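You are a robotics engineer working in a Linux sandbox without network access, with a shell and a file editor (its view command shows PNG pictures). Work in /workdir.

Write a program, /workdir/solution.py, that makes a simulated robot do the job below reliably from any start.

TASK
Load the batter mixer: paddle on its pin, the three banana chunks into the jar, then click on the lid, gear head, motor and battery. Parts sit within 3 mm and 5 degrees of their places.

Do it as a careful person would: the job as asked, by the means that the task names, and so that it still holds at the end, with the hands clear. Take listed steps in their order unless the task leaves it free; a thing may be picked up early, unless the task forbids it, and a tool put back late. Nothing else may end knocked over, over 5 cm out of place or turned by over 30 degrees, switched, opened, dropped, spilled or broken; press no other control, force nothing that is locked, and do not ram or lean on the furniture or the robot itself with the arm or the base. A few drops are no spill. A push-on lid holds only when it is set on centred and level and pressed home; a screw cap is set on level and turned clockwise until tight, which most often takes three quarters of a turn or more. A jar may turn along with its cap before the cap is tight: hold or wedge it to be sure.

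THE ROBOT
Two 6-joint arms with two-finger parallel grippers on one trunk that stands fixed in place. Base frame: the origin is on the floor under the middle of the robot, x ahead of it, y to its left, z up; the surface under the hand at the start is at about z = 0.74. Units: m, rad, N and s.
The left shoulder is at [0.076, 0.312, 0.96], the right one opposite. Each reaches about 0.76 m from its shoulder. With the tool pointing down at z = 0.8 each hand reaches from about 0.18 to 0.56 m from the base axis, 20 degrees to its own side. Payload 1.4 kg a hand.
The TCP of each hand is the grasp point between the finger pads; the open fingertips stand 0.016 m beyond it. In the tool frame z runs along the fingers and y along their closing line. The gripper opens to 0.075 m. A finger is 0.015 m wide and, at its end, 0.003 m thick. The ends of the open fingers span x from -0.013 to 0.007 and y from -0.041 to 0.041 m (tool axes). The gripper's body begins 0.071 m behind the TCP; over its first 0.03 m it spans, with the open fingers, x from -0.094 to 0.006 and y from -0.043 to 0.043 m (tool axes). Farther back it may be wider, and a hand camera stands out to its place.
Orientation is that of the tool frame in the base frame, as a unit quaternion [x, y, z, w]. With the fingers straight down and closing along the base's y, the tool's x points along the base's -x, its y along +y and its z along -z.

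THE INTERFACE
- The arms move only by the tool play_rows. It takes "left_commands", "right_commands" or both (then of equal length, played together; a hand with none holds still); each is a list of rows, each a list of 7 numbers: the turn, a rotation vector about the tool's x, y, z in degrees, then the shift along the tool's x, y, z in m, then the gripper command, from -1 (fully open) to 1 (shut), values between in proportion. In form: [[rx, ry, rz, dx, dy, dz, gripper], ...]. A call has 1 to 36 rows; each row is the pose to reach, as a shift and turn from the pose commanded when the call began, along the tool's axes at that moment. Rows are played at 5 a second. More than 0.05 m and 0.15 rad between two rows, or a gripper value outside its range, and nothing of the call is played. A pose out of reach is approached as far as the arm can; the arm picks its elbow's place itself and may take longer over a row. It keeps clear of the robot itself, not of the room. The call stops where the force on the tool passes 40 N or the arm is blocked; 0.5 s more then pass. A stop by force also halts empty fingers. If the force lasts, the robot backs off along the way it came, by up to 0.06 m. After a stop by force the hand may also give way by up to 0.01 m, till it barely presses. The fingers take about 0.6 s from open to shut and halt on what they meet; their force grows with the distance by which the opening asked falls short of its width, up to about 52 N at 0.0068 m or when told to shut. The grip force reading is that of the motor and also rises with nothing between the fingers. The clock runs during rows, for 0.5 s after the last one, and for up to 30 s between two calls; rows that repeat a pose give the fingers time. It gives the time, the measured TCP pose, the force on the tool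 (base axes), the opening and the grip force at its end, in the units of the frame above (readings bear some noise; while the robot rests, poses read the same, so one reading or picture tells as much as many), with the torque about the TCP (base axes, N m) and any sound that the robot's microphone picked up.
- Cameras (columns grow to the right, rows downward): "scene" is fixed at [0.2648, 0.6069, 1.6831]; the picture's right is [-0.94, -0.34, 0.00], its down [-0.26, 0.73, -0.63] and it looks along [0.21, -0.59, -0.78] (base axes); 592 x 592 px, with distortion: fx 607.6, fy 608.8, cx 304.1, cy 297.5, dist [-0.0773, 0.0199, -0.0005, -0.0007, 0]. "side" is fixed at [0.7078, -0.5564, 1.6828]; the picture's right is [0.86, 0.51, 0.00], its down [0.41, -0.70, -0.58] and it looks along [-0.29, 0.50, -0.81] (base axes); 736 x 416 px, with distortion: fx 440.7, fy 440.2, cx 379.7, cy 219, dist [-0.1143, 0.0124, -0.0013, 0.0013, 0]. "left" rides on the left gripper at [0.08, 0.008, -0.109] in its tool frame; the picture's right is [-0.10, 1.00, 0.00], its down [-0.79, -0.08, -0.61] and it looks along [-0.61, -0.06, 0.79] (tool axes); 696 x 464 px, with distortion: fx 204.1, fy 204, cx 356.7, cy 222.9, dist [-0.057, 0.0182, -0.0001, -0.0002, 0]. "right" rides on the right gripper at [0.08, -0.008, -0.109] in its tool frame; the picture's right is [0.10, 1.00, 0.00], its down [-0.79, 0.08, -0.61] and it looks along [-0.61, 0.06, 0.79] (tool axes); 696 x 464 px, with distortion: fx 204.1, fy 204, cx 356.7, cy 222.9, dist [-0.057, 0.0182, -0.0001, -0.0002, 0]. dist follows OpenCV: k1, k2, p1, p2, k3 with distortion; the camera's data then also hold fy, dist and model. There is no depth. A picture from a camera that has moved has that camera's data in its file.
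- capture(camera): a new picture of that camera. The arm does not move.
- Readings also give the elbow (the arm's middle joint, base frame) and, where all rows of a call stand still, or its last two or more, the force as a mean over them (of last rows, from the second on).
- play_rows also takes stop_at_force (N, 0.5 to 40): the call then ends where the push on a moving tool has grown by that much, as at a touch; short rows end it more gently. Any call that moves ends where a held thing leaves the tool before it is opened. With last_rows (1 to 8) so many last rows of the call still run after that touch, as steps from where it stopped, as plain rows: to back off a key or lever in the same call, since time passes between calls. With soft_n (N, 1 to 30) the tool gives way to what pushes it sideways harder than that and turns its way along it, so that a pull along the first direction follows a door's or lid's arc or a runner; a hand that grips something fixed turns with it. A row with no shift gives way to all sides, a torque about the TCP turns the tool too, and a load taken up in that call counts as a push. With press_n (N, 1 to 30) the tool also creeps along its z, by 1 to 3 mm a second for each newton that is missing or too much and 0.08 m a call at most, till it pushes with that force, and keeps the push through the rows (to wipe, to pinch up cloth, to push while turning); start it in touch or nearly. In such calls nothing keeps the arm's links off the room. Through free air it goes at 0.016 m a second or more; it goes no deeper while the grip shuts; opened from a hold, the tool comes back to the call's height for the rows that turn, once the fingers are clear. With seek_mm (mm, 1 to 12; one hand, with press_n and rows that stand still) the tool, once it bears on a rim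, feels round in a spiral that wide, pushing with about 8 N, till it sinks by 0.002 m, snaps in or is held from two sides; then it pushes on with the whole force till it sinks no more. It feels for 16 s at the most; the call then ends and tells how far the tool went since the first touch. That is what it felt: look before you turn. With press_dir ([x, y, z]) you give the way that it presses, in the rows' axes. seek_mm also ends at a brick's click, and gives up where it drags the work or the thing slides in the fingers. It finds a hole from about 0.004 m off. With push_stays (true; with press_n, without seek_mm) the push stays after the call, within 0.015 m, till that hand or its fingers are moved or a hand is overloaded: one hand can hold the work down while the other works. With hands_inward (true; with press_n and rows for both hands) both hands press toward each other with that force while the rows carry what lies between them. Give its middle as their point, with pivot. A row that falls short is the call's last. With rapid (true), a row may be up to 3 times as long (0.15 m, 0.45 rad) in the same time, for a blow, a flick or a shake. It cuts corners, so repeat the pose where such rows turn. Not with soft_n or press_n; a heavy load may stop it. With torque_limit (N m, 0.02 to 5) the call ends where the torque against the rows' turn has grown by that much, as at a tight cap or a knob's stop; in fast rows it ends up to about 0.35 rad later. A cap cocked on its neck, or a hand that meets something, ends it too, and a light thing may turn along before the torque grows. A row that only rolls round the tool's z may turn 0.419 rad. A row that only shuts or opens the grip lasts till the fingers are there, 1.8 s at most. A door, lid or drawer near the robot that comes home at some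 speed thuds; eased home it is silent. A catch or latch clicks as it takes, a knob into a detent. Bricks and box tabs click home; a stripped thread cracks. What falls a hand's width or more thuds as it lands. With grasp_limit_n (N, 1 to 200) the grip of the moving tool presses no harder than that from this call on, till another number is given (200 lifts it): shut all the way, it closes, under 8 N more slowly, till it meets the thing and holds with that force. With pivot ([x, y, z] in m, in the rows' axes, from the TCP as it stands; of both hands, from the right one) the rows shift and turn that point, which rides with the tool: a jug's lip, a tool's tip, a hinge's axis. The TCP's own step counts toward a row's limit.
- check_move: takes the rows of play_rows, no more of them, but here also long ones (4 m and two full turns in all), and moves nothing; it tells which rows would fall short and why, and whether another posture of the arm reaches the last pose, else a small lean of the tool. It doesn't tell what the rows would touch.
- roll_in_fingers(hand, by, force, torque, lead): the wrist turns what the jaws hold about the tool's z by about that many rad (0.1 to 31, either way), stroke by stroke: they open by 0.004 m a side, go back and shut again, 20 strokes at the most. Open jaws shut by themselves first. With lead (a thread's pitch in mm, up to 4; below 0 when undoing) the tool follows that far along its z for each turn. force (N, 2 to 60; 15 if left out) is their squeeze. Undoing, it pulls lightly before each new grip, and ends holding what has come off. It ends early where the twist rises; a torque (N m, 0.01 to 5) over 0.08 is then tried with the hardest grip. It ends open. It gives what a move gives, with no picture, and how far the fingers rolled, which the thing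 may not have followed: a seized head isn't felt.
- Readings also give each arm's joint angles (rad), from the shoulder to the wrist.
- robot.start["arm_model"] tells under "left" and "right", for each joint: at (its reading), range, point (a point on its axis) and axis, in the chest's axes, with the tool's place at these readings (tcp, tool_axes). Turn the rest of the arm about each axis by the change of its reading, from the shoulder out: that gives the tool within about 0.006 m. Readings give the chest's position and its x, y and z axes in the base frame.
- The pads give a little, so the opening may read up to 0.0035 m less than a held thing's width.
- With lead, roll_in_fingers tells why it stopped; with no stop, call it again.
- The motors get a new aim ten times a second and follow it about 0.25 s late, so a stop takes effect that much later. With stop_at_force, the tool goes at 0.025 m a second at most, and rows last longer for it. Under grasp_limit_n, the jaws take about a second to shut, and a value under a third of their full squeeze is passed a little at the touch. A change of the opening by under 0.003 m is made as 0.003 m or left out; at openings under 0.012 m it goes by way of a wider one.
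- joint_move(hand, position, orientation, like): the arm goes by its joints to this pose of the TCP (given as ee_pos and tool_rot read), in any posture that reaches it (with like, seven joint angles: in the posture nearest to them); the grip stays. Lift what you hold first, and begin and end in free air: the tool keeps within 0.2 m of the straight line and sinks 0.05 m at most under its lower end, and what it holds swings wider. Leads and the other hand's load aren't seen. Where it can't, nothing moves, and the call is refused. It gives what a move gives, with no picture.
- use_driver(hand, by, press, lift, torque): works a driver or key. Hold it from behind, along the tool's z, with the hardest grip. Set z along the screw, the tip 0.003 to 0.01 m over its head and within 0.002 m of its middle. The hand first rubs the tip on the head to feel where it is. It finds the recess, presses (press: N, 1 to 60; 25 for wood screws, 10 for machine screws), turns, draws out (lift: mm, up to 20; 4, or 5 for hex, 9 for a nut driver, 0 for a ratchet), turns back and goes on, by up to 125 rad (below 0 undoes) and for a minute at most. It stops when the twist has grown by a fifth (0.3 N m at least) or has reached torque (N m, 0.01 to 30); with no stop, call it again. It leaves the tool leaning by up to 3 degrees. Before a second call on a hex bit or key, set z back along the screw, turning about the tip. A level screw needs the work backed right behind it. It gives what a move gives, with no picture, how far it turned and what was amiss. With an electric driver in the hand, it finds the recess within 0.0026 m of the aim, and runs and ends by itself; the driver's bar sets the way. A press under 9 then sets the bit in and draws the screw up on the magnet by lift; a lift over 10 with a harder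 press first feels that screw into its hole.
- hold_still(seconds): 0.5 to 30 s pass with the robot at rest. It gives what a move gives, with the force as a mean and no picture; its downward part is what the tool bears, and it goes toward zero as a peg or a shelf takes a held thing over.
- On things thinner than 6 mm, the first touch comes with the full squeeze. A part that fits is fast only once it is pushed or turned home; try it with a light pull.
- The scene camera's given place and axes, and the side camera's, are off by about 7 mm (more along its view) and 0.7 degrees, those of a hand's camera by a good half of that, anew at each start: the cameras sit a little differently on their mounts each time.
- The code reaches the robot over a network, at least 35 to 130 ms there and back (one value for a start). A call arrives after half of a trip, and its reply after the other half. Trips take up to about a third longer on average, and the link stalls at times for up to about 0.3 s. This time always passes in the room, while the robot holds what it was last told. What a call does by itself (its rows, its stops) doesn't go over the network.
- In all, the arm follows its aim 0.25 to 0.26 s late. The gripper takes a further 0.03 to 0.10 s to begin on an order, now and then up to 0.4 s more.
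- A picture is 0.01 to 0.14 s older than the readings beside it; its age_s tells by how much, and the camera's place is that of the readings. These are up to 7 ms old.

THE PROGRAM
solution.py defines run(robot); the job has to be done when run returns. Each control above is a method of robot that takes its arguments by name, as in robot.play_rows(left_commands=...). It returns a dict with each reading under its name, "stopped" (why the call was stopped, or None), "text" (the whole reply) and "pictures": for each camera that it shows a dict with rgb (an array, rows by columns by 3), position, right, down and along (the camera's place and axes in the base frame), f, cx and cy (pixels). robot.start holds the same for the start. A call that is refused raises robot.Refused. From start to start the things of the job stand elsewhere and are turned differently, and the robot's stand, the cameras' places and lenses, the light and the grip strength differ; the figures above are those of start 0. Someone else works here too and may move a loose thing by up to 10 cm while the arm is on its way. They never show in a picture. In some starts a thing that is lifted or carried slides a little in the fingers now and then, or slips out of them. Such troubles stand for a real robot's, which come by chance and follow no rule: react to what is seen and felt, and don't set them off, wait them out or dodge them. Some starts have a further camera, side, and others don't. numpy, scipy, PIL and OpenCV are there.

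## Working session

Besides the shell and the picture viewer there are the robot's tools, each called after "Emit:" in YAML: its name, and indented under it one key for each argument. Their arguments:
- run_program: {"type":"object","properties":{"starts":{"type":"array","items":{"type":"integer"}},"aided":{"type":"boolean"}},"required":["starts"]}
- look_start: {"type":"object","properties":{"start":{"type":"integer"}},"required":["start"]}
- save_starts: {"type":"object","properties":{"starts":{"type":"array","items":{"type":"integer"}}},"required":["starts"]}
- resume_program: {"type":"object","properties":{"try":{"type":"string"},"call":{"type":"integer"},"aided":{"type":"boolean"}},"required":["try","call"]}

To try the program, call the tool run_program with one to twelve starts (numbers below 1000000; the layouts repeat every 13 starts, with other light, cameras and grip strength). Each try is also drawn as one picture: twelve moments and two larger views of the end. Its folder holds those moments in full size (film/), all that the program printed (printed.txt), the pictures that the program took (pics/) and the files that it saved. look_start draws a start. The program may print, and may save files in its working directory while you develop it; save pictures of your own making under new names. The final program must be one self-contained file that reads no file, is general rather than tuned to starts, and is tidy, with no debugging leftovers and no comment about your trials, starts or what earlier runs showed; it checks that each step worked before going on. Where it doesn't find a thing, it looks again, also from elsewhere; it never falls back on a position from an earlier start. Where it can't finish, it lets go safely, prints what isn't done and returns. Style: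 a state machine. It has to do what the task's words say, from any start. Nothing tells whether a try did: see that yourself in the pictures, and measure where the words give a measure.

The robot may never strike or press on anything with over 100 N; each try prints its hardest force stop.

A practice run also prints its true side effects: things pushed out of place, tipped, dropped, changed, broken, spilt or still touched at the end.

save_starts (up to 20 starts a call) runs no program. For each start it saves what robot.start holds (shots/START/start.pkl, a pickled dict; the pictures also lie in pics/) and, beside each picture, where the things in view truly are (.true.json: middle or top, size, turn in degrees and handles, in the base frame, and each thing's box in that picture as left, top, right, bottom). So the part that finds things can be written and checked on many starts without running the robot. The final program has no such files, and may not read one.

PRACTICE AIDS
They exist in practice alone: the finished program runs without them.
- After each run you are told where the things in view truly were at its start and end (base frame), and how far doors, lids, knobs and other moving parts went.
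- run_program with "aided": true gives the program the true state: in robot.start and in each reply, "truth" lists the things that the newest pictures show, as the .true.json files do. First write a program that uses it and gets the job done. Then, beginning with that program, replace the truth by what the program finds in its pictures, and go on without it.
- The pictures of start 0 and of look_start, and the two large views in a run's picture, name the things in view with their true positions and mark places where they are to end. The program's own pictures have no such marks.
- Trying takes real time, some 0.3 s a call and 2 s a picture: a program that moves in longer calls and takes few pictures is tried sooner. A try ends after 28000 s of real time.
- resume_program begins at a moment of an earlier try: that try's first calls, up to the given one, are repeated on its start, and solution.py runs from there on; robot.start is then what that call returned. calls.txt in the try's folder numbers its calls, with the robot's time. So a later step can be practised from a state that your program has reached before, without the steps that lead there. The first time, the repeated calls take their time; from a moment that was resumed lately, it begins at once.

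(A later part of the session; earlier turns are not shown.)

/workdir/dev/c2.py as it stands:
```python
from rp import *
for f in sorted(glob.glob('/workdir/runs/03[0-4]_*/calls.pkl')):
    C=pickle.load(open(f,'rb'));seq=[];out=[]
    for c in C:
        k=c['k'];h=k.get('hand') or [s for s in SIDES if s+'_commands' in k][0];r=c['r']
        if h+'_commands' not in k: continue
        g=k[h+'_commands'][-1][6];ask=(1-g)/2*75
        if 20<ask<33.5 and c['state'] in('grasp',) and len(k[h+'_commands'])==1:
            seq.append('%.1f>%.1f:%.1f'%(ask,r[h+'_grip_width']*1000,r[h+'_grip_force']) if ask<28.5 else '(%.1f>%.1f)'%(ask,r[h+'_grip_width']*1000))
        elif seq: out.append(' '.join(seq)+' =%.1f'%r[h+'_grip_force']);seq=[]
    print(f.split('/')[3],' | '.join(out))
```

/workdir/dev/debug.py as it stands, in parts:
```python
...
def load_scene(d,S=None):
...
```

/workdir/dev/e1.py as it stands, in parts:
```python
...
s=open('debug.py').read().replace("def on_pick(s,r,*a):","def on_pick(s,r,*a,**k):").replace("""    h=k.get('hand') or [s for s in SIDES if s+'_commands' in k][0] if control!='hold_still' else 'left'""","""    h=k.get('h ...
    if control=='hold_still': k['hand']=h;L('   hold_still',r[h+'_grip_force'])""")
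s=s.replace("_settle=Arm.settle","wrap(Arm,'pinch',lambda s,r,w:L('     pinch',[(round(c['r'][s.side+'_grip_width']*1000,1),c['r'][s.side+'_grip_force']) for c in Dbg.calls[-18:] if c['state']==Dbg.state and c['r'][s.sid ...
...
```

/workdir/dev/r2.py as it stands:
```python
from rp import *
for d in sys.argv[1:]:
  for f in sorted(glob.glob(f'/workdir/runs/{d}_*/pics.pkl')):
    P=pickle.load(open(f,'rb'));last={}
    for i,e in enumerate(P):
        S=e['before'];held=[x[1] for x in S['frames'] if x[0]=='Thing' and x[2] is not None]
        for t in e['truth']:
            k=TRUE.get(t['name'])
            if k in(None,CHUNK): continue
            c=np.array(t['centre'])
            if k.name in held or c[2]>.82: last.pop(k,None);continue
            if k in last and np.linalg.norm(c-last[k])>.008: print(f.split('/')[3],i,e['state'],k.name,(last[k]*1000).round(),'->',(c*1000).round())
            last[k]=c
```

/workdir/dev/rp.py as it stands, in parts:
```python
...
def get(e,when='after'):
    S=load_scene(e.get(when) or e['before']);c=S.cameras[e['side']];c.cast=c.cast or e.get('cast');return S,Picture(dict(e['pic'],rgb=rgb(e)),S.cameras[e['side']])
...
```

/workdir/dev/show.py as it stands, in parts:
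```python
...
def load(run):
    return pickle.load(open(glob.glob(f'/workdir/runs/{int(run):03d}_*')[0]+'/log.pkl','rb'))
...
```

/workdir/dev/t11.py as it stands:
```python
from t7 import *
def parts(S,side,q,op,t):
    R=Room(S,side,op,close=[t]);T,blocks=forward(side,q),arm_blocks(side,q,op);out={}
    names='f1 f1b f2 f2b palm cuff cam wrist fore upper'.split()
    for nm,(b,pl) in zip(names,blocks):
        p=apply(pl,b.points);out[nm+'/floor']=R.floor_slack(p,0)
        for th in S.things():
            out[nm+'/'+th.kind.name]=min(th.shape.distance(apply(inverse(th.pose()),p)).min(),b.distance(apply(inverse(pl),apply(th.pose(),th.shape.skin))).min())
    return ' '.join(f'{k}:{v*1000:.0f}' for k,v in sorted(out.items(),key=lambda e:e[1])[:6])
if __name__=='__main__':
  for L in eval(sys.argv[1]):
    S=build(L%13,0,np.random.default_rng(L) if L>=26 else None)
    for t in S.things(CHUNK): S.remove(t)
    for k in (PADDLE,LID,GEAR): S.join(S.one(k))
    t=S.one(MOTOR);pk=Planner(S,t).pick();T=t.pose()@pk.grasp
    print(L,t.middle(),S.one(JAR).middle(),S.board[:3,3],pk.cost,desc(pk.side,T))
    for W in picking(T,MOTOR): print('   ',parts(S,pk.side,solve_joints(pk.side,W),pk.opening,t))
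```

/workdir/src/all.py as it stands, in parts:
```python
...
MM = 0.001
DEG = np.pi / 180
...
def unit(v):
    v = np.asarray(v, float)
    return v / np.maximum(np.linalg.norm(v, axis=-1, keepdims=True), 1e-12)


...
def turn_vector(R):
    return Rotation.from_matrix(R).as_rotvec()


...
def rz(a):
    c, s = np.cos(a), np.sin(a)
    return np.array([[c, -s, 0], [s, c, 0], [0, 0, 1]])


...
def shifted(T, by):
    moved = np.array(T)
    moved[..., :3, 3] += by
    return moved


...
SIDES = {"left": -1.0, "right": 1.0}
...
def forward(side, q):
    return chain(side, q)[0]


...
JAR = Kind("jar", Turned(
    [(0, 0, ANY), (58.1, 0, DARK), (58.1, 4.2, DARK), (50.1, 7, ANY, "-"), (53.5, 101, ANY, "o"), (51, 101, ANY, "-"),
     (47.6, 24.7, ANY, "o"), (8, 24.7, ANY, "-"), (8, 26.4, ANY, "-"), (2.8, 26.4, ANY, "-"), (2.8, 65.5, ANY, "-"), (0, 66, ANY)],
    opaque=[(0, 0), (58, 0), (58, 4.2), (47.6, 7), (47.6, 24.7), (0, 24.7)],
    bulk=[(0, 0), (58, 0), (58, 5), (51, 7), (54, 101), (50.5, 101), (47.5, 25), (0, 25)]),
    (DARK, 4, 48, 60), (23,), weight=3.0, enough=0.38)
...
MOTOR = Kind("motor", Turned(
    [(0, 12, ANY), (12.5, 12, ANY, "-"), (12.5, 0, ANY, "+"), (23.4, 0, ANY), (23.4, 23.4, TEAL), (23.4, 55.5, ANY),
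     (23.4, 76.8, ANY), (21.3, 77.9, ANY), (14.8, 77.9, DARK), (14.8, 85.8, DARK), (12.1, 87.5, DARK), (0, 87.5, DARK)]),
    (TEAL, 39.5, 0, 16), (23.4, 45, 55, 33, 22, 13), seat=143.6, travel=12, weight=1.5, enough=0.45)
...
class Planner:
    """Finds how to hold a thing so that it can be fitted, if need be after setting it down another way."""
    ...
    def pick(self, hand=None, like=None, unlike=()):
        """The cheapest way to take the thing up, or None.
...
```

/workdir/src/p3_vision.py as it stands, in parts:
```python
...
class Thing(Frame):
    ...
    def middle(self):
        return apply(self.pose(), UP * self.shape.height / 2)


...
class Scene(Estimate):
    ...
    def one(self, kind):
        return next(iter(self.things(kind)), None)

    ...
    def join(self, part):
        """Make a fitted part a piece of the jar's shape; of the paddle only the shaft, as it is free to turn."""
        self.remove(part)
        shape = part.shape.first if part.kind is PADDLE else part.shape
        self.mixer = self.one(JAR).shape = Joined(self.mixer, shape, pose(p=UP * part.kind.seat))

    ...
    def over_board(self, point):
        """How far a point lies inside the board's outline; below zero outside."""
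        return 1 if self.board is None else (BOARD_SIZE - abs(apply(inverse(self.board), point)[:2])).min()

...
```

```bash
cd /workdir && sed -n '/== make_room/,+45p' runs/037_start203/log.txt | cut -c1-200; grep -n -B12 '== make_room' runs/037_start203/log.txt | cut -c1-200; cd dev; OMP_NUM_THREADS=1 python3 r2.py 037
```

```text
== make_room motor #313 t=426 real=816
     pick right c4.2 th125 sk-0 h45 staged=True q[ 15.7  65.9  52.7  33.1  68.2 -34.7]
     pick right c4.2 th125 sk-0 h45 staged=True q[ 15.7  65.9  52.7  33.1  68.2 -34.7]
     pick right c4.1 th125 sk-0 h45 staged=True q[ 15.7  65.9  52.7  33.1  68.2 -34.7]
     pick right c5.1 th122 sk-10 h52 staged=True q[ 18.6  65.6  51.8  34.7  74.5 -46.1]
     pick right c4.3 th125 sk-0 h45 staged=True q[ 15.7  65.9  52.7  33.1  68.2 -34.7]
     pick right c6.0 th115 sk-25 h52 staged=True q[ 22.9  66.   49.9  39.5  86.5 -61.9]
     pick right c5.2 th120 sk10 h55 staged=True q[ 18.   71.7  40.   41.2  76.4 -24.6]
   #314 r n1 F[-7.  -0.3  0.3] w74.9 g0.1  
   #315 r n16 F[-2.3 -1.8 -0.2] w74.9 g0.1  
  pic83 #316 right 
     jar ok 0.65 e[-6.1 -7.  27.4] tl0/0 
     jar ok 0.65 e[-5.8 -8.4 27.4] tl0/0 
   #317 r n9 F[ 0.1 -1.2  2. ] w74.9 g0.1  
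   #318 r n2 F[3.2 0.2 2.5] w74.9 g0.0  
   #319 r n2 F[ 2.   1.  -0.1] w74.9 g0.2  
   #320 r n2 F[-2.3 -0.7 -0.4] w74.9 g0.1  
     settle 3 calls [ 0.5 -0.6 -1.5] lag [-0.2 -0.1 -0.2  0.6 -0.5  0. ]
  pic84 #321 right TRUE d[0. 0.] foot0 tilt0 jar[0.497, -0.138, 0.804]
     jar ok 0.64 e[-6.  -8.5 27.4] tl0/0 
   #322 r n1 F[ 0.  -1.   0.4] w51.2 g59.7  
   #323 r n4 F[-1.9 -1.1 -7.3] w51.2 g60.5 off [0. 0. 0.] tilt 0.0 
   #324 r n7 F[ 7.5  2.4 -2.9] w51.2 g60.1 off [0. 0. 0.] tilt 0.0 
   #325 r n2 F[-5.  -2.4 -6.8] w51.2 g59.8 off [0. 0. 0.] tilt 0.0 
   #326 r n2 F[-5.8 -2.1 -7.7] w51.2 g59.9 off [0. 0. 0.] tilt 0.0 
   #327 r n2 F[-4.6 -2.  -8.1] w51.2 g60.0 off [0. 0. 0.] tilt 0.0 
   #328 r n2 F[ 0.4  0.4 -3.7] w51.2 g60.2 off [0. 0. 0.] tilt 0.0 
   #329 r n2 F[-0.5 -0.3 -1.5] w51.2 g60.0 off [0. 0. 0.] tilt 0.0 
   #330 r n2 F[-1.  -0.1 -2. ] w51.2 g60.7 off [0. 0. 0.] tilt 0.0 
   #331 r n2 F[-0.5  0.1 -4.2] w51.2 g60.5 off [0. 0. 0.] tilt 0.0 
     settle 7 calls [3.1 3.4 3.5] lag [ 0.  -1.1 -0.4 -3.8 -2.1  0.2]
   #332 r n6 F[-7.5 -1.7  1.4] w51.2 g60.6 off [0. 0. 0.] tilt 0.0 
   #333 r n2 F[-5.2 -1.9  2.1] w51.2 g59.9 off [0. 0. 0.] tilt 0.0 
   #334 r n1 F[-1.   0.1  2.4] w74.9 g0.1  
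   #335 r n8 F[-0.2  0.5 -2.6] w74.9 g0.1  
  pic85 #336 right TRUE d[0. 0.] foot0 tilt0 jar[0.448, -0.127, 0.804]
     jar ok 0.37 e[ -1.8 -10.7  29.8] tl3/0 
     find jar 0.65 e[ -2.3 -11.2  27.8] tl0/0
== choose motor #336 t=485 real=960
== approach motor #336 t=485 real=960
     pick right c4.1 th125 sk-0 h45 staged=True q[ 15.5  65.9  52.7  33.2  68.  -34.9]
  pic86 #339 right 
     jar ok 0.69 e[-5.9 -8.  27.6] tl0/0 
     find motor 0.82 e[ -5.2 -10.8  -0.7] tl90/90
     pick right c4.1 th125 sk0 h45 staged=True q[ 15.4  65.7  53.   33.2  68.1 -34.9]
== grasp motor #339 t=493 real=975
358-     jar ok 0.80 e[-6.3 -5.5 12.5] tl0/0 
359-     gear head ok 0.59 e[-6.5 -6.4  0.5] tl1/0 
360-     gear head ok 0.70 e[-6.1 -5.6 -0.2] tl0/0 
361-== choose motor #310 t=414 real=788
362-== approach motor #310 t=414 real=788
363-     pick right c6.3 th127 sk10 h49 staged=True q[ 13.9  71.8  39.5  41.4  64.6 -22.9]
364-  pic82 #313 right 
365-     jar ok 0.66 e[-5.9 -5.  27.2] tl0/0 
366-     find motor 0.78 e[-5.4 -7.8 -0.4] tl90/90
367-     pick right c9.1 th127 sk10 h39 staged=True q[ 13.5  67.7  47.7  37.6  64.6 -23. ]
368-== approach motor #313 t=426 real=808
369-     pick right c9.1 th127 sk10 h39 staged=True q[ 13.5  67.7  47.7  37.6  64.6 -23. ]
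370:== make_room motor #313 t=426 real=816
037_start201 70 make_room jar [528.  62. 804.] -> [499.  28. 804.]
037_start203 85 make_room jar [ 497. -138.  804.] -> [ 448. -127.  804.]
```

```bash
cd /workdir/dev && sed -i "s#runs/03\[0-4\]_\*#runs/'+sys.argv[1]+'_*#" c2.py && OMP_NUM_THREADS=1 python3 c2.py 037 | sed 's/ | /\n      /g'
```

```text
037_start201 (31.9>31.7) 28.1>27.9:1.2 28.1>27.9:1.3 (31.0>30.8) 27.2>27.5:2.5 27.2>27.5:2.2 =2.8
      (31.9>31.5) 27.9>27.5:0.8 27.9>27.5:0.6 (30.9>30.6) 26.9>26.8:1.9 26.9>26.8:1.9 =1.4
      (31.9>31.9) 28.2>28.2:2.2 28.2>28.2:1.4 =1.9
037_start202 (31.9>31.9) 28.2>28.1:1.7 28.2>28.1:1.8 =1.6
      (31.9>32.0) 28.4>28.3:1.1 28.4>28.3:0.8 (31.4>31.1) 27.4>27.5:1.5 27.4>27.5:2.3 =2.0
      (31.9>31.5) 27.9>27.7:1.2 27.9>27.7:1.7 =1.6
037_start203 (31.9>32.0) 28.4>28.1:0.3 28.4>28.1:0.3 (31.4>31.0) 27.4>27.1:1.4 27.4>27.1:0.4 (30.4>30.4) 26.8>25.7:5.7 26.8>25.7:6.1 =5.7
      (31.9>31.7) 28.1>28.1:1.4 28.1>28.1:1.3 (31.0>31.0) 27.4>26.1:4.8 27.4>26.4:5.0 =5.4
      (31.9>32.3) (28.7>28.4) (28.7>28.4) (31.6>31.4) 27.8>27.7:2.1 27.8>27.7:1.9 27.8>27.7:2.2 =2.4
037_start204 (31.9>31.6) 28.0>27.5:0.3 28.0>27.5:1.1 (31.0>30.5) 26.8>27.0:2.4 26.8>27.0:3.1 =2.2
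      (31.9>32.1) 28.4>28.1:1.1 28.4>28.1:1.4 (31.4>31.3) 27.7>27.5:2.4 27.7>27.5:2.2 =2.6
      (31.9>31.6) 28.0>27.8:1.2 28.0>27.8:1.6 (31.0>30.8) 27.2>27.3:3.0 27.2>27.3:3.1 =2.7
037_start205 (31.9>32.0) 28.4>27.9:0.1 28.4>27.9:0.1 (31.4>30.9) 27.2>27.2:1.4 27.2>27.2:1.4 (30.3>30.2) 26.6>26.7:2.5 26.6>26.7:2.3 26.6>26.7:3.2 =2.2
      (31.9>31.7) 28.1>27.9:1.2 28.1>27.9:1.2 (31.0>30.9) 27.2>27.3:2.7 27.2>27.3:2.7 27.2>27.3:2.5 =2.7
      (31.9>32.2) (28.6>28.3) (28.6>28.3) (31.5>31.5) 27.9>27.7:1.7 27.9>27.7:1.8 =1.8
037_start206 (31.9>31.9) 28.2>28.1:0.9 28.2>28.1:0.3 (31.2>31.1) 27.4>27.5:2.1 27.4>27.5:2.7 27.4>27.5:2.0 =2.1
      (31.9>31.5) 27.9>27.7:1.6 27.9>27.7:0.9 (30.9>30.7) 27.1>27.1:2.4 27.1>27.1:2.4 =2.4
      (31.9>32.1) 28.4>28.1:1.0 28.4>28.1:0.5 (31.4>31.3) 27.7>27.5:2.3 27.7>27.5:2.8 =2.1
037_start207 (31.9>31.8) 28.2>28.1:1.5 28.2>28.1:1.5 =1.9
      (31.9>31.8) 28.2>28.1:0.7 28.2>28.1:0.5 (31.1>31.1) 27.4>27.4:1.8 27.4>27.4:1.5 =1.6
      (31.9>32.6) 27.9>28.5:0.3 27.9>28.5:0.2 (30.9>31.4) 27.8>27.8:1.0 27.8>27.8:1.3 (30.7>30.7) 27.1>27.0:2.6 27.1>27.0:2.4 =3.2
037_start208 (31.9>32.1) 28.4>28.2:0.8 28.4>28.2:0.6 (31.4>31.2) 27.6>27.3:1.6 27.6>27.3:1.8 =1.7
      (31.9>31.5) 27.9>27.6:1.8 27.9>27.6:2.2 =1.5
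      (31.9>31.8) 28.2>28.2:1.5 28.2>28.2:1.7 =1.7
037_start209 (31.9>31.7) 28.1>27.8:0.8 28.1>27.8:0.9 (31.0>30.9) 27.2>27.0:1.4 27.2>27.0:1.1 (30.3>30.2) 26.6>26.5:2.8 26.6>26.5:2.1 26.6>26.5:2.2 =2.4
      (31.9>31.7) 28.1>27.8:2.2 28.1>27.8:1.7 =1.6
      (31.9>32.0) 28.4>28.1:1.3 28.4>28.1:0.8 (31.4>30.9) 27.2>27.3:1.9 27.2>27.3:2.3 27.2>27.3:1.4 =2.1
037_start21 (31.9>32.0) 28.4>28.1:1.8 28.4>28.1:1.5 =2.0
      (31.9>32.0) 28.4>28.1:1.4 28.4>28.1:0.9 (31.4>31.0) 27.4>27.4:2.4 27.4>27.4:2.0 27.4>27.4:2.2 =2.5
      (31.9>31.4) (28.7>28.7) (28.7>28.7) (31.8>31.7) 28.1>28.1:1.8 28.1>28.1:1.8 =1.9
037_start24 (31.9>31.9) 28.2>28.0:1.8 28.2>28.0:1.8 =1.7
      (31.9>31.9) 28.2>28.0:0.2 28.2>28.0:0.2 (31.2>31.1) 27.4>27.4:1.8 27.4>27.4:1.6 =2.3
      (31.9>31.4) (28.7>28.6) (28.7>28.6) (31.8>31.4) 27.8>28.0:2.4 27.8>28.0:2.4 27.8>28.0:1.8 =2.2
037_start25 (31.9>31.8) 28.2>28.1:1.9 28.2>28.1:1.7 =1.5
      (31.9>32.2) (28.6>28.2) (28.6>28.2) (31.5>31.2) 27.6>27.5:1.8 27.6>27.5:1.8 =1.7
      (31.9>31.4) (28.7>28.6) (28.7>28.6) (31.8>31.4) 27.8>27.8:1.2 27.8>27.8:2.1 =1.9
```

```bash
cd /workdir/dev; cat > j1.py <<'EOF'
from rp import *
for f in sorted(glob.glob('/workdir/runs/0*/calls.pkl')):
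    C=pickle.load(open(f,'rb'));M=[c for c in C if c['state']=='make_room']
    if not M: continue
    print(f);T0=None
    for c in M:
        k=c['k'];h=k.get('hand') or [s for s in SIDES if s+'_commands' in k][0];r=c['r']
        T=forward(h,c['q'][h]+c['off'][h])
        if T0 is None and r[h+'_grip_force']>20: T0=T
        if T0 is None: continue
        print(c['n'],len(k.get(h+'_commands',())),'d',(T[:3,3]-T0[:3,3])*1000,'rot',turn_vector(T[:3,:3]@T0[:3,:3].T)/DEG,'F',np.array(r[h+'_force']),'M',r[h+'_moment'],'w',c['weight'][h],round(r[h+'_grip_width']*1000,1))
    print('tool z',T0[:3,2].round(2).tolist(),T0[:3,3].round(3).tolist())
EOF
OMP_NUM_THREADS=1 python3 j1.py
```

```text
/workdir/runs/034_start19/calls.pkl
236 1 d [0. 0. 0.] rot [0. 0. 0.] F [-2.3 -1.3  0. ] M [0.16, -0.03, -0.03] w 0 50.5
237 5 d [-1.  -1.1  2.1] rot [-0.5  0.7 -0.2] F [-3.3 -1.8 -7.3] M [0.11, -0.19, 0.02] w 3.0 50.5
238 9 d [-22.5 -28.4   1.8] rot [0.  0.3 0.2] F [ 7.3  6.2 -3. ] M [-0.06, 0.05, -0.05] w 3.0 50.5
239 2 d [-24.2 -29.7   1. ] rot [-0.8  1.2  0.2] F [-4.8 -2.  -5.6] M [0.15, -0.17, 0.06] w 3.0 50.5
240 2 d [-24.8 -29.5   1.4] rot [-0.9  1.1  0.1] F [ 1.5  1.2 -5.8] M [0.17, -0.14, 0.1] w 3.0 50.5
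241 2 d [-25.5 -31.    1. ] rot [-1.6  1.8 -0.1] F [-5.4 -2.1 -5.7] M [0.19, -0.15, 0.08] w 3.0 50.2
242 2 d [-25.5 -31.3   1.4] rot [-1.8  1.6 -0.3] F [ 1.1  1.1 -4.8] M [0.15, -0.02, 0.13] w 3.0 50.2
243 2 d [-24.8 -32.3   1.3] rot [-1.8  1.7 -0.5] F [ 2.2  0.6 -6.2] M [0.1, 0.02, 0.1] w 3.0 50.2
244 2 d [-26.  -33.3   0.8] rot [-2.3  2.3 -0.4] F [-4.6 -3.6 -5.8] M [0.16, -0.23, 0.02] w 3.0 50.2
245 2 d [-25.8 -33.4   1.3] rot [-2.2  2.2 -0.4] F [ 1.2  1.3 -4.5] M [0.07, 0.0, -0.05] w 3.0 50.2
246 2 d [-25.9 -33.3   0.8] rot [-2.3  2.3 -0.4] F [-4.4 -2.2 -5. ] M [0.15, -0.18, 0.0] w 3.0 50.2
247 2 d [-26.1 -33.3   1.3] rot [-2.2  2.2 -0.4] F [ 2.9  2.5 -4.4] M [0.03, 0.04, 0.02] w 3.0 50.2
248 2 d [-25.8 -33.2   1.6] rot [-2.2  2.2 -0.6] F [ 2.6  1.9 -4.7] M [0.05, 0.08, 0.09] w 3.0 50.2
249 2 d [-26.4 -32.7   1. ] rot [-2.3  2.3 -0.4] F [-5.1 -3.5 -5.7] M [0.13, -0.15, 0.07] w 3.0 50.2
250 2 d [-26.3 -32.7   1.5] rot [-2.4  2.1 -0.5] F [-0.3  1.6 -5. ] M [0.07, 0.02, 0.1] w 3.0 50.2
251 6 d [-26.7 -32.7  -0.2] rot [-2.5  2.3 -0.3] F [-7.7 -6.5  1.2] M [-0.08, 0.05, 0.01] w 3.0 50.2
252 2 d [-26.7 -33.6  -1.2] rot [-2.7  2.4 -0.3] F [-3.7 -3.3  4.3] M [0.04, -0.08, -0.06] w 0 50.2
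253 1 d [-27.4 -33.5  -3.4] rot [-2.8  2.6 -0.2] F [-0.4 -2.   1.8] M [-0.06, 0.06, 0.02] w 0 75.0
254 8 d [-57.1 -60.5  53.9] rot [-2.9  2.9 -0.3] F [3.8 4.8 0. ] M [0.04, -0.07, -0.08] w 0 75.0
tool z [0.58, 0.54, -0.61] [0.528, 0.07, 0.888]
/workdir/runs/034_start32/calls.pkl
241 1 d [0. 0. 0.] rot [0. 0. 0.] F [-8.2 -7.7  0.4] M [0.14, 0.0, 0.04] w 0 51.0
242 5 d [-2.9 -3.6  2.1] rot [-0.8  1.2 -0.2] F [-5.3 -3.9 -7.6] M [0.13, -0.1, 0.02] w 3.0 51.0
243 10 d [-21.2 -26.9   1.4] rot [0.4 0.2 0.2] F [ 8.1  6.8 -2.6] M [0.01, 0.11, -0.05] w 3.0 51.0
244 2 d [-25.5 -29.8   0.4] rot [-0.9  1.6  0.2] F [-6.6 -3.3 -7.2] M [0.1, -0.07, 0.01] w 3.0 51.0
245 2 d [-27.1 -32.9   1.1] rot [-1.9  2.3 -0.2] F [-6.3 -4.7 -6.4] M [0.13, -0.07, 0.05] w 3.0 51.0
246 2 d [-27.  -35.4   2.4] rot [-2.8  2.4 -0.7] F [-7.6 -5.8 -7.3] M [0.1, -0.03, 0.02] w 3.0 51.0
247 2 d [-27.3 -35.2   2.2] rot [-2.7  2.4 -0.7] F [-1.9 -1.6 -5.1] M [0.02, 0.08, 0.0] w 3.0 51.0
248 2 d [-27.3 -35.    2.2] rot [-2.8  2.4 -0.7] F [-3.5 -2.3 -5.4] M [-0.05, 0.09, -0.01] w 3.0 51.0
249 2 d [-23.7 -32.1   5. ] rot [-1.9  1.4 -0.7] F [-2.3 -0.2 -4.7] M [-0.07, 0.12, 0.02] w 3.0 51.0
250 2 d [-23.1 -31.8   5.2] rot [-1.9  1.3 -0.7] F [-2.8 -1.7 -4.7] M [-0.06, 0.1, -0.01] w 3.0 51.0
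251 2 d [-22.3 -30.5   5.8] rot [-1.1  1.4 -0.3] F [-2.9 -1.1 -4.9] M [-0.09, 0.09, -0.04] w 3.0 51.0
252 6 d [-23.2 -30.6  -0.3] rot [-1.7  1.9 -0.3] F [-6.6 -5.1 -0.3] M [0.04, 0.23, 0.09] w 3.0 51.0
253 2 d [-23.6 -31.4  -1.1] rot [-1.9  2.  -0.2] F [-4.3 -2.9  0.9] M [0.19, 0.06, 0.02] w 0 51.0
254 1 d [-23.6 -31.4  -1.2] rot [-1.9  2.  -0.2] F [-2.9 -1.9  1.1] M [-0.06, -0.01, -0.02] w 0 75.0
255 8 d [-49.8 -53.8  61.1] rot [-1.7  1.8 -0.2] F [6.5 5.2 1.1] M [0.07, -0.05, -0.02] w 0 75.0
tool z [0.54, 0.44, -0.72] [0.522, 0.065, 0.893]
/workdir/runs/037_start201/calls.pkl
238 1 d [0. 0. 0.] rot [0. 0. 0.] F [3.1 2.2 1.2] M [-0.18, 0.11, -0.02] w 0 50.4
239 5 d [ 0.6 -0.   2.4] rot [ 0.   0.  -0.2] F [ 0.1 -1.2 -8. ] M [0.14, -0.18, 0.04] w 3.0 50.4
240 9 d [-23.5 -27.9   1.1] rot [-0.2  0.2  0.4] F [ 6.5  6.4 -5.6] M [0.02, 0.01, -0.04] w 3.0 50.4
241 2 d [-24.5 -28.6   1.3] rot [-0.4  0.4  0.2] F [ 2.5  2.1 -8.1] M [0.14, -0.14, 0.08] w 3.0 50.6
242 2 d [-25.5 -30.8   1.8] rot [-0.9  0.7 -0.2] F [ 4.6  4.5 -7.7] M [0.13, -0.11, 0.14] w 3.0 50.6
243 2 d [-25.7 -31.5   1.3] rot [-1.5  1.3 -0.4] F [-4.5 -3.6 -6. ] M [0.21, -0.13, 0.11] w 3.0 50.6
244 2 d [-25.4 -32.6   2. ] rot [-2.2  1.8 -0.7] F [-4.1 -3.8 -6. ] M [0.19, -0.09, 0.08] w 3.0 50.6
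245 2 d [-25.3 -33.1   2.2] rot [-2.4  1.9 -0.9] F [-5.6 -3.9 -6.3] M [0.16, -0.09, 0.11] w 3.0 50.6
246 2 d [-25.6 -32.7   2.2] rot [-2.4  1.9 -0.8] F [-0.8 -1.5 -4.1] M [0.05, 0.02, 0.03] w 3.0 50.6
247 2 d [-25.6 -32.6   2.2] rot [-2.4  1.9 -0.8] F [-1.2 -0.7 -3.2] M [0.02, 0.12, 0.07] w 3.0 50.6
248 2 d [-24.9 -33.2   2.2] rot [-2.1  2.1 -0.7] F [-1.2 -0.2 -4.8] M [-0.04, 0.01, -0.06] w 3.0 50.6
249 6 d [-25.6 -32.5   0.7] rot [-2.4  2.1 -0.7] F [-8.1 -5.9  2.9] M [-0.1, 0.26, 0.11] w 3.0 50.6
250 2 d [-26.2 -33.1  -0.2] rot [-2.5  2.3 -0.5] F [-2.5 -1.1  4.2] M [-0.01, 0.03, 0.05] w 0 50.6
251 1 d [-26.6 -33.4  -7. ] rot [-2.9  2.8 -0.5] F [-0.7 -1.   2. ] M [-0.02, 0.02, 0.01] w 0 75.0
252 8 d [-59.9 -60.6  52.2] rot [-2.2  2.  -0.4] F [ 4.5  5.2 -0.1] M [0.07, -0.08, -0.06] w 0 75.0
tool z [0.65, 0.55, -0.52] [0.526, 0.064, 0.887]
/workdir/runs/037_start203/calls.pkl
322 1 d [0. 0. 0.] rot [0. 0. 0.] F [ 0.  -1.   0.4] M [0.09, -0.08, -0.03] w 0 51.2
323 4 d [-1.3 -1.   2.9] rot [-0.3  0.5 -0.1] F [-1.9 -1.1 -7.3] M [0.07, -0.23, -0.01] w 3.0 51.2
324 7 d [-34.3   5.6   2.6] rot [-0.4  0.3 -0.5] F [ 7.5  2.4 -2.9] M [0.05, -0.1, 0.03] w 3.0 51.2
325 2 d [-36.9   4.4   2.8] rot [-0.5  1.5 -0.5] F [-5.  -2.4 -6.8] M [0.02, -0.24, -0.05] w 3.0 51.2
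326 2 d [-38.8   4.1   3.6] rot [-0.3  2.2 -0.3] F [-5.8 -2.1 -7.7] M [-0.01, -0.23, -0.08] w 3.0 51.2
327 2 d [-41.2   5.2   4.2] rot [-0.   3.1  0.1] F [-4.6 -2.  -8.1] M [-0.02, -0.24, -0.03] w 3.0 51.2
328 2 d [-41.5   5.6   4. ] rot [-0.   3.1  0.1] F [ 0.4  0.4 -3.7] M [-0.09, -0.03, -0.06] w 3.0 51.2
329 2 d [-41.2   5.2   4. ] rot [0.1 3.1 0.1] F [-0.5 -0.3 -1.5] M [-0.18, 0.03, -0.11] w 3.0 51.2
330 2 d [-40.9   5.    4. ] rot [0.3 3.1 0.1] F [-1.  -0.1 -2. ] M [-0.24, 0.04, -0.13] w 3.0 51.2
331 2 d [-40.4   4.6   4.8] rot [0.4 3.  0.1] F [-0.5  0.1 -4.2] M [-0.19, 0.04, -0.15] w 3.0 51.2
332 6 d [-40.2   7.4   2.8] rot [1.  3.2 0.6] F [-7.5 -1.7  1.4] M [-0.12, -0.03, -0.02] w 3.0 51.2
333 2 d [-41.    7.8   2.2] rot [1.  3.3 0.6] F [-5.2 -1.9  2.1] M [-0.05, -0.22, -0.01] w 0 51.2
334 1 d [-41.    6.5  -0.6] rot [0.6 3.6 0.4] F [-1.   0.1  2.4] M [0.07, 0.02, 0.01] w 0 74.9
335 8 d [-65.6  -4.7  69.7] rot [0.9 3.2 0.5] F [-0.2  0.5 -2.6] M [0.01, -0.1, -0.07] w 0 74.9
tool z [0.53, 0.21, -0.82] [0.49, -0.147, 0.889]
```

```bash
cd /workdir/dev && cat rp.py | head -30; cat t13.py; ls ../runs/037_start201 ../runs/037_start203 ../runs/034_start19 ../runs/034_start32 | grep -v png | tr '\n' ' '; grep -n "== choose motor" ../runs/037_start20[13]/log.txt ../runs/034_start{19,32}/log.txt ../runs/037_start21/log.txt; grep -A3 "== choose motor" ../runs/037_start20[13]/log.txt ../runs/034_start{19,32}/log.txt ../runs/037_start21/log.txt ../runs/033_start8/log.txt | grep pick
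```

```text
from lib import *
src=open('/workdir/dev/debug.py').read();exec(src[:src.index('def L(*a)')])
def pics(run):
    P=pickle.load(open(glob.glob(f'/workdir/runs/{run}/pics.pkl')[0],'rb'));cast={}
    for e in P:
        if e['side'] not in cast: cast[e['side']]=get(e,'before')[1].frame.cast
        e['cast']=cast[e['side']]
    return P
def rgb(e): return cv2.imdecode(e['png'],1)
def get(e,when='after'):
    S=load_scene(e.get(when) or e['before']);c=S.cameras[e['side']];c.cast=c.cast or e.get('cast');return S,Picture(dict(e['pic'],rgb=rgb(e)),S.cameras[e['side']])
def drawn(e,sc=1,box=None,when='after',dots=True):
    S,p=get(e,when);tr=[Trace(p,t.shape,t.pose(),S.screens(p,t),4) for t in S.things() if t.kind is not PEG] if dots else []
    im=overlay(rgb(e),tr,sc,box)
    if S.board is not None and box is None:
        u=p.project(apply(inverse(p.frame.pose())@S.board,[(x*.12,y,0) for x in(1,-1) for y in np.linspace(-.43,.43,30)]+[(x,y*.43,0) for y in(1,-1) for x in np.linspace(-.12,.12,12)]))
        for v in u: cv2.circle(im,tuple((v*sc).astype(int).tolist()),1,(0,0,255),-1)
    return cv2.rotate(im,cv2.ROTATE_180)
if __name__=='__main__':
    a=sys.argv;ims=[];lab=[];sc=float(os.environ.get('SC',1));box=eval(os.environ.get('BOX','None'))
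    for spec in a[1:]:
        run,idx=spec.split(':');P=pics(run)
        for i in eval('['+idx+']'): ims.append(drawn(P[i],sc,box,os.environ.get('WHEN','after'),not os.environ.get('RAW')));lab.append(f"{run} {i} {P[i]['state']} {P[i]['side']}")
    sheet(ims,cols=int(os.environ.get('COLS',2)),labels=lab)
from t11 import *
def job(L):
    S=build(L%13,0,np.random.default_rng(L) if L>=26 else None)
    for t in S.things(CHUNK): S.remove(t)
    for k in (PADDLE,LID,GEAR): S.join(S.one(k))
    t=S.one(MOTOR);t0=time.time();d=jar_shift(S,t,CRAMPED)
    if d is None: return f'{L} none'
    S.one(JAR).local=shifted(S.one(JAR).local,d)
    return f'{L} {d*1000} {time.time()-t0:.0f}s'+handle(S,t,[])
if __name__=='__main__':
    with Pool(2) as p:
        for o in p.imap(job,[6,32,45,58,71,84]): print(o)
../runs/034_start19: calls.pkl calls.txt film log.txt pics pics.pkl printed.txt solution.py state101_choose.pkl state117_carry.pkl state125_choose.pkl state139_carry.pkl state162_insert.pkl state16_carry.pkl state180_choose.pkl state188_carry.pkl state210_insert.pkl state226_choose.pkl state255_choose.pkl state271_carry.pkl state271_stage.pkl state306_carry.pkl state333_insert.pkl state349_choose.pkl state366_carry.pkl state38_insert.pkl state400_insert.pkl state419_choose.pkl state55_choose.pkl state67_carry.pkl state6_choose.pkl state76_choose.pkl state93_carry.pkl  ../runs/034_start32: calls.pkl calls.txt film log.txt pics pics.pkl printed.txt solution.py state105_carry.pkl state113_choose.pkl state124_carry.pkl state146_insert.pkl state15_carry.pkl state170_insert.pkl state185_choose.pkl state193_carry.pkl state218_insert.pkl state235_choose.pkl state256_choose.pkl state269_carry.pkl state269_stage.pkl state288_carry.pkl state31_insert.pkl state362_insert.pkl state380_choose.pkl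 state393_carry.pkl state415_insert.pkl state435_choose.pkl state47_choose.pkl state59_carry.pkl state6_choose.pkl state72_choose.pkl state81_carry.pkl state89_choose.pkl  ../runs/037_start201: calls.pkl calls.txt film log.txt pics pics.pkl printed.txt solution.py state103_choose.pkl state119_carry.pkl state129_choose.pkl state141_carry.pkl state161_insert.pkl state179_choose.pkl state187_carry.pkl state213_insert.pkl state21_carry.pkl state230_choose.pkl state253_choose.pkl state272_carry.pkl state272_stage.pkl state296_carry.pkl state297_recover.pkl state302_choose.pkl state317_carry.pkl state317_stage.pkl state338_carry.pkl state36_insert.pkl state388_insert.pkl state405_choose.pkl state421_carry.pkl state439_insert.pkl state459_choose.pkl state54_choose.pkl state67_carry.pkl state6_choose.pkl state75_choose.pkl state93_carry.pkl  ../runs/037_start203: calls.pkl calls.txt film log.txt pics pics.pkl printed.txt solution.py state102_choose.pkl state119_recover.pkl state123_choose.pkl state142_carry.pkl state153_choose.pkl state167_carry.pkl state175_choose.pkl state193_carry.pkl state204_choose.pkl state220_carry.pkl state240_insert.pkl state24_carry.pkl state257_choose.pkl state271_carry.pkl state292_insert.pkl state310_choose.pkl state336_choose.pkl state355_carry.pkl state355_stage.pkl state376_carry.pkl state402_insert.pkl state423_choose.pkl state441_carry.pkl state463_insert.pkl state483_choose.pkl state6_choose.pkl state85_insert.pkl ../runs/037_start201/log.txt:311:== choose motor #230 t=327 real=674
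../runs/037_start201/log.txt:352:== choose motor #253 t=386 real=802
../runs/037_start201/log.txt:407:== choose motor #302 t=475 real=946
../runs/037_start203/log.txt:361:== choose motor #310 t=414 real=788
../runs/037_start203/log.txt:408:== choose motor #336 t=485 real=960
../runs/034_start19/log.txt:310:== choose motor #226 t=337 real=644
../runs/034_start19/log.txt:354:== choose motor #255 t=397 real=782
../runs/034_start32/log.txt:343:== choose motor #235 t=347 real=719
../runs/034_start32/log.txt:382:== choose motor #256 t=404 real=841
../runs/037_start21/log.txt:333:== choose motor #267 t=375 real=756
../runs/037_start201/log.txt-     pick right c19.8 th138 sk-19 h47 staged=True q[25.9 81.7 33.8  8.4 76.1 14.8]
../runs/037_start201/log.txt-     pick left c5.8 th135 sk27 h55 staged=True q[20.  69.7 54.6  5.2 85.1  9. ]
../runs/037_start201/log.txt-     pick left c4.7 th130 sk-0 h22 staged=True q[ 45.7  34.9 120.  -11.7 105.1  19.3]
../runs/037_start203/log.txt-     pick right c6.3 th127 sk10 h49 staged=True q[ 13.9  71.8  39.5  41.4  64.6 -22.9]
../runs/037_start203/log.txt-     pick right c4.1 th125 sk-0 h45 staged=True q[ 15.5  65.9  52.7  33.2  68.  -34.9]
../runs/034_start19/log.txt-     pick right c24.4 th135 sk-17 h37 staged=True q[24.5 80.4 39.   3.1 69.3 22.7]
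../runs/034_start19/log.txt-     pick left c5.9 th130 sk27 h41 staged=True q[19.9 69.5 51.  14.3 84.4  8.6]
../runs/034_start32/log.txt-     pick none
../runs/034_start32/log.txt-     pick left c6.0 th140 sk27 h55 staged=True q[22.4 70.4 52.8  7.1 93.2  2.7]
../runs/037_start21/log.txt-     pick right c6.1 th127 sk10 h49 staged=True q[ 13.8  71.4  40.1  41.6  64.6 -23.2]
../runs/033_start8/log.txt-     pick right c6.8 th127 sk10 h49 staged=True q[ 13.9  70.6  41.7  40.4  64.9 -22.5]
```

```bash
cd /workdir/dev && cat lib.py | head -20; cat > j2.py <<'EOF'
from rp import *
from multiprocessing import Pool
import lib
def job(f):
    d=pickle.load(open(f,'rb'));S=load_scene(d['scene']);t=S.one(MOTOR);out=f
    jar=S.one(JAR);start=jar.local;away=unit((jar.middle()-t.middle())*[1,1,0])
    for size in (28,33,38):
        row=[]
        for angle in (0,30,-30,60,-60):
            jar.local=shifted(start,rz(angle*DEG)@away*size*MM);p=Planner(S,t).pick()
            row.append('%d:%s(%d)'%(angle,p and round(p.cost,1),S.over_board(jar.middle())*1000))
        out+=f'\n  {size} '+' '.join(row)
    return out
if __name__=='__main__':
    with Pool(2) as p:
        for o in p.imap(job,['/workdir/runs/034_start19/state226_choose.pkl','/workdir/runs/034_start32/state235_choose.pkl','/workdir/runs/037_start201/state230_choose.pkl','/workdir/runs/037_start203/state310_choose.pkl']): print(o,flush=True)
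EOF
OMP_NUM_THREADS=1 timeout 570 python3 j2.py
```

```text
import sys,os,glob,pickle,json,time
import numpy as np
def source(upto=99): return ''.join(open(f).read() for f in sorted(glob.glob('/workdir/src/p[0-9]*.py')) if int(os.path.basename(f)[1])<=upto)
exec(compile(source(),'/workdir/src/all.py','exec'))
open('/workdir/src/all.py','w').write(source())
from show import sheet,load,caps
np.set_printoptions(precision=2,suppress=True,linewidth=170)
NAMES={'mixer jar':JAR,'mixing paddle':PADDLE,'banana chunk':CHUNK,'splash lid':LID,'gear head':GEAR,'motor unit':MOTOR,'battery pack':BATTERY,'banana saucer':SAUCER}
def true_pose(t):
    R=rz(t['yaw']*DEG)@ry(t['tilt']*DEG);p=np.array(t['centre'])-R[:,2]*t['size'][2]/2
    if t['tilt']==0: p[2]=t['foot_top_z'][0]
    return pose(R,p)
def things(i):
    th={}
    for f in glob.glob(f'/workdir/shots/{i}/pics/*.true.json'):
        for t in json.load(open(f))['things']: th[t['name'],tuple(t['centre'])]=t
    return list(th.values())
def start(i): return pickle.load(open(f'/workdir/shots/{i}/start.pkl','rb'))
STARTS=sorted(map(int,os.listdir('/workdir/shots')))
def overlay(rgb,traces,sc=2,box=None):
/workdir/runs/034_start19/state226_choose.pkl
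  28 0:8.4(43) 30:9.3(45) -30:7.8(48) 60:16.0(54) -60:8.6(59)
  33 0:7.1(38) 30:9.2(40) -30:7.4(44) 60:9.8(51) -60:7.7(57)
  38 0:6.7(33) 30:7.3(36) -30:6.6(40) 60:6.4(48) -60:7.3(55)
/workdir/runs/034_start32/state235_choose.pkl
  28 0:10.2(50) 30:10.7(52) -30:10.2(55) 60:16.1(61) -60:11.7(66)
  33 0:9.9(45) 30:10.3(47) -30:9.6(51) 60:9.8(58) -60:9.9(64)
  38 0:6.9(40) 30:10.0(43) -30:7.5(47) 60:6.3(55) -60:8.1(62)
/workdir/runs/037_start201/state230_choose.pkl
  28 0:7.8(51) 30:8.0(54) -30:7.3(56) 60:13.6(63) -60:9.2(68)
  33 0:7.6(46) 30:7.9(49) -30:7.2(52) 60:8.4(60) -60:7.6(65)
  38 0:6.5(41) 30:7.7(45) -30:6.9(48) 60:6.0(57) -60:7.3(63)
/workdir/runs/037_start203/state310_choose.pkl
  28 0:4.2(58) 30:4.2(66) -30:4.2(57) 60:4.7(78) -60:4.6(64)
  33 0:4.2(53) 30:4.2(62) -30:4.2(52) 60:4.8(77) -60:4.5(60)
  38 0:4.2(48) 30:4.2(59) -30:4.2(47) 60:4.8(76) -60:4.3(56)
```

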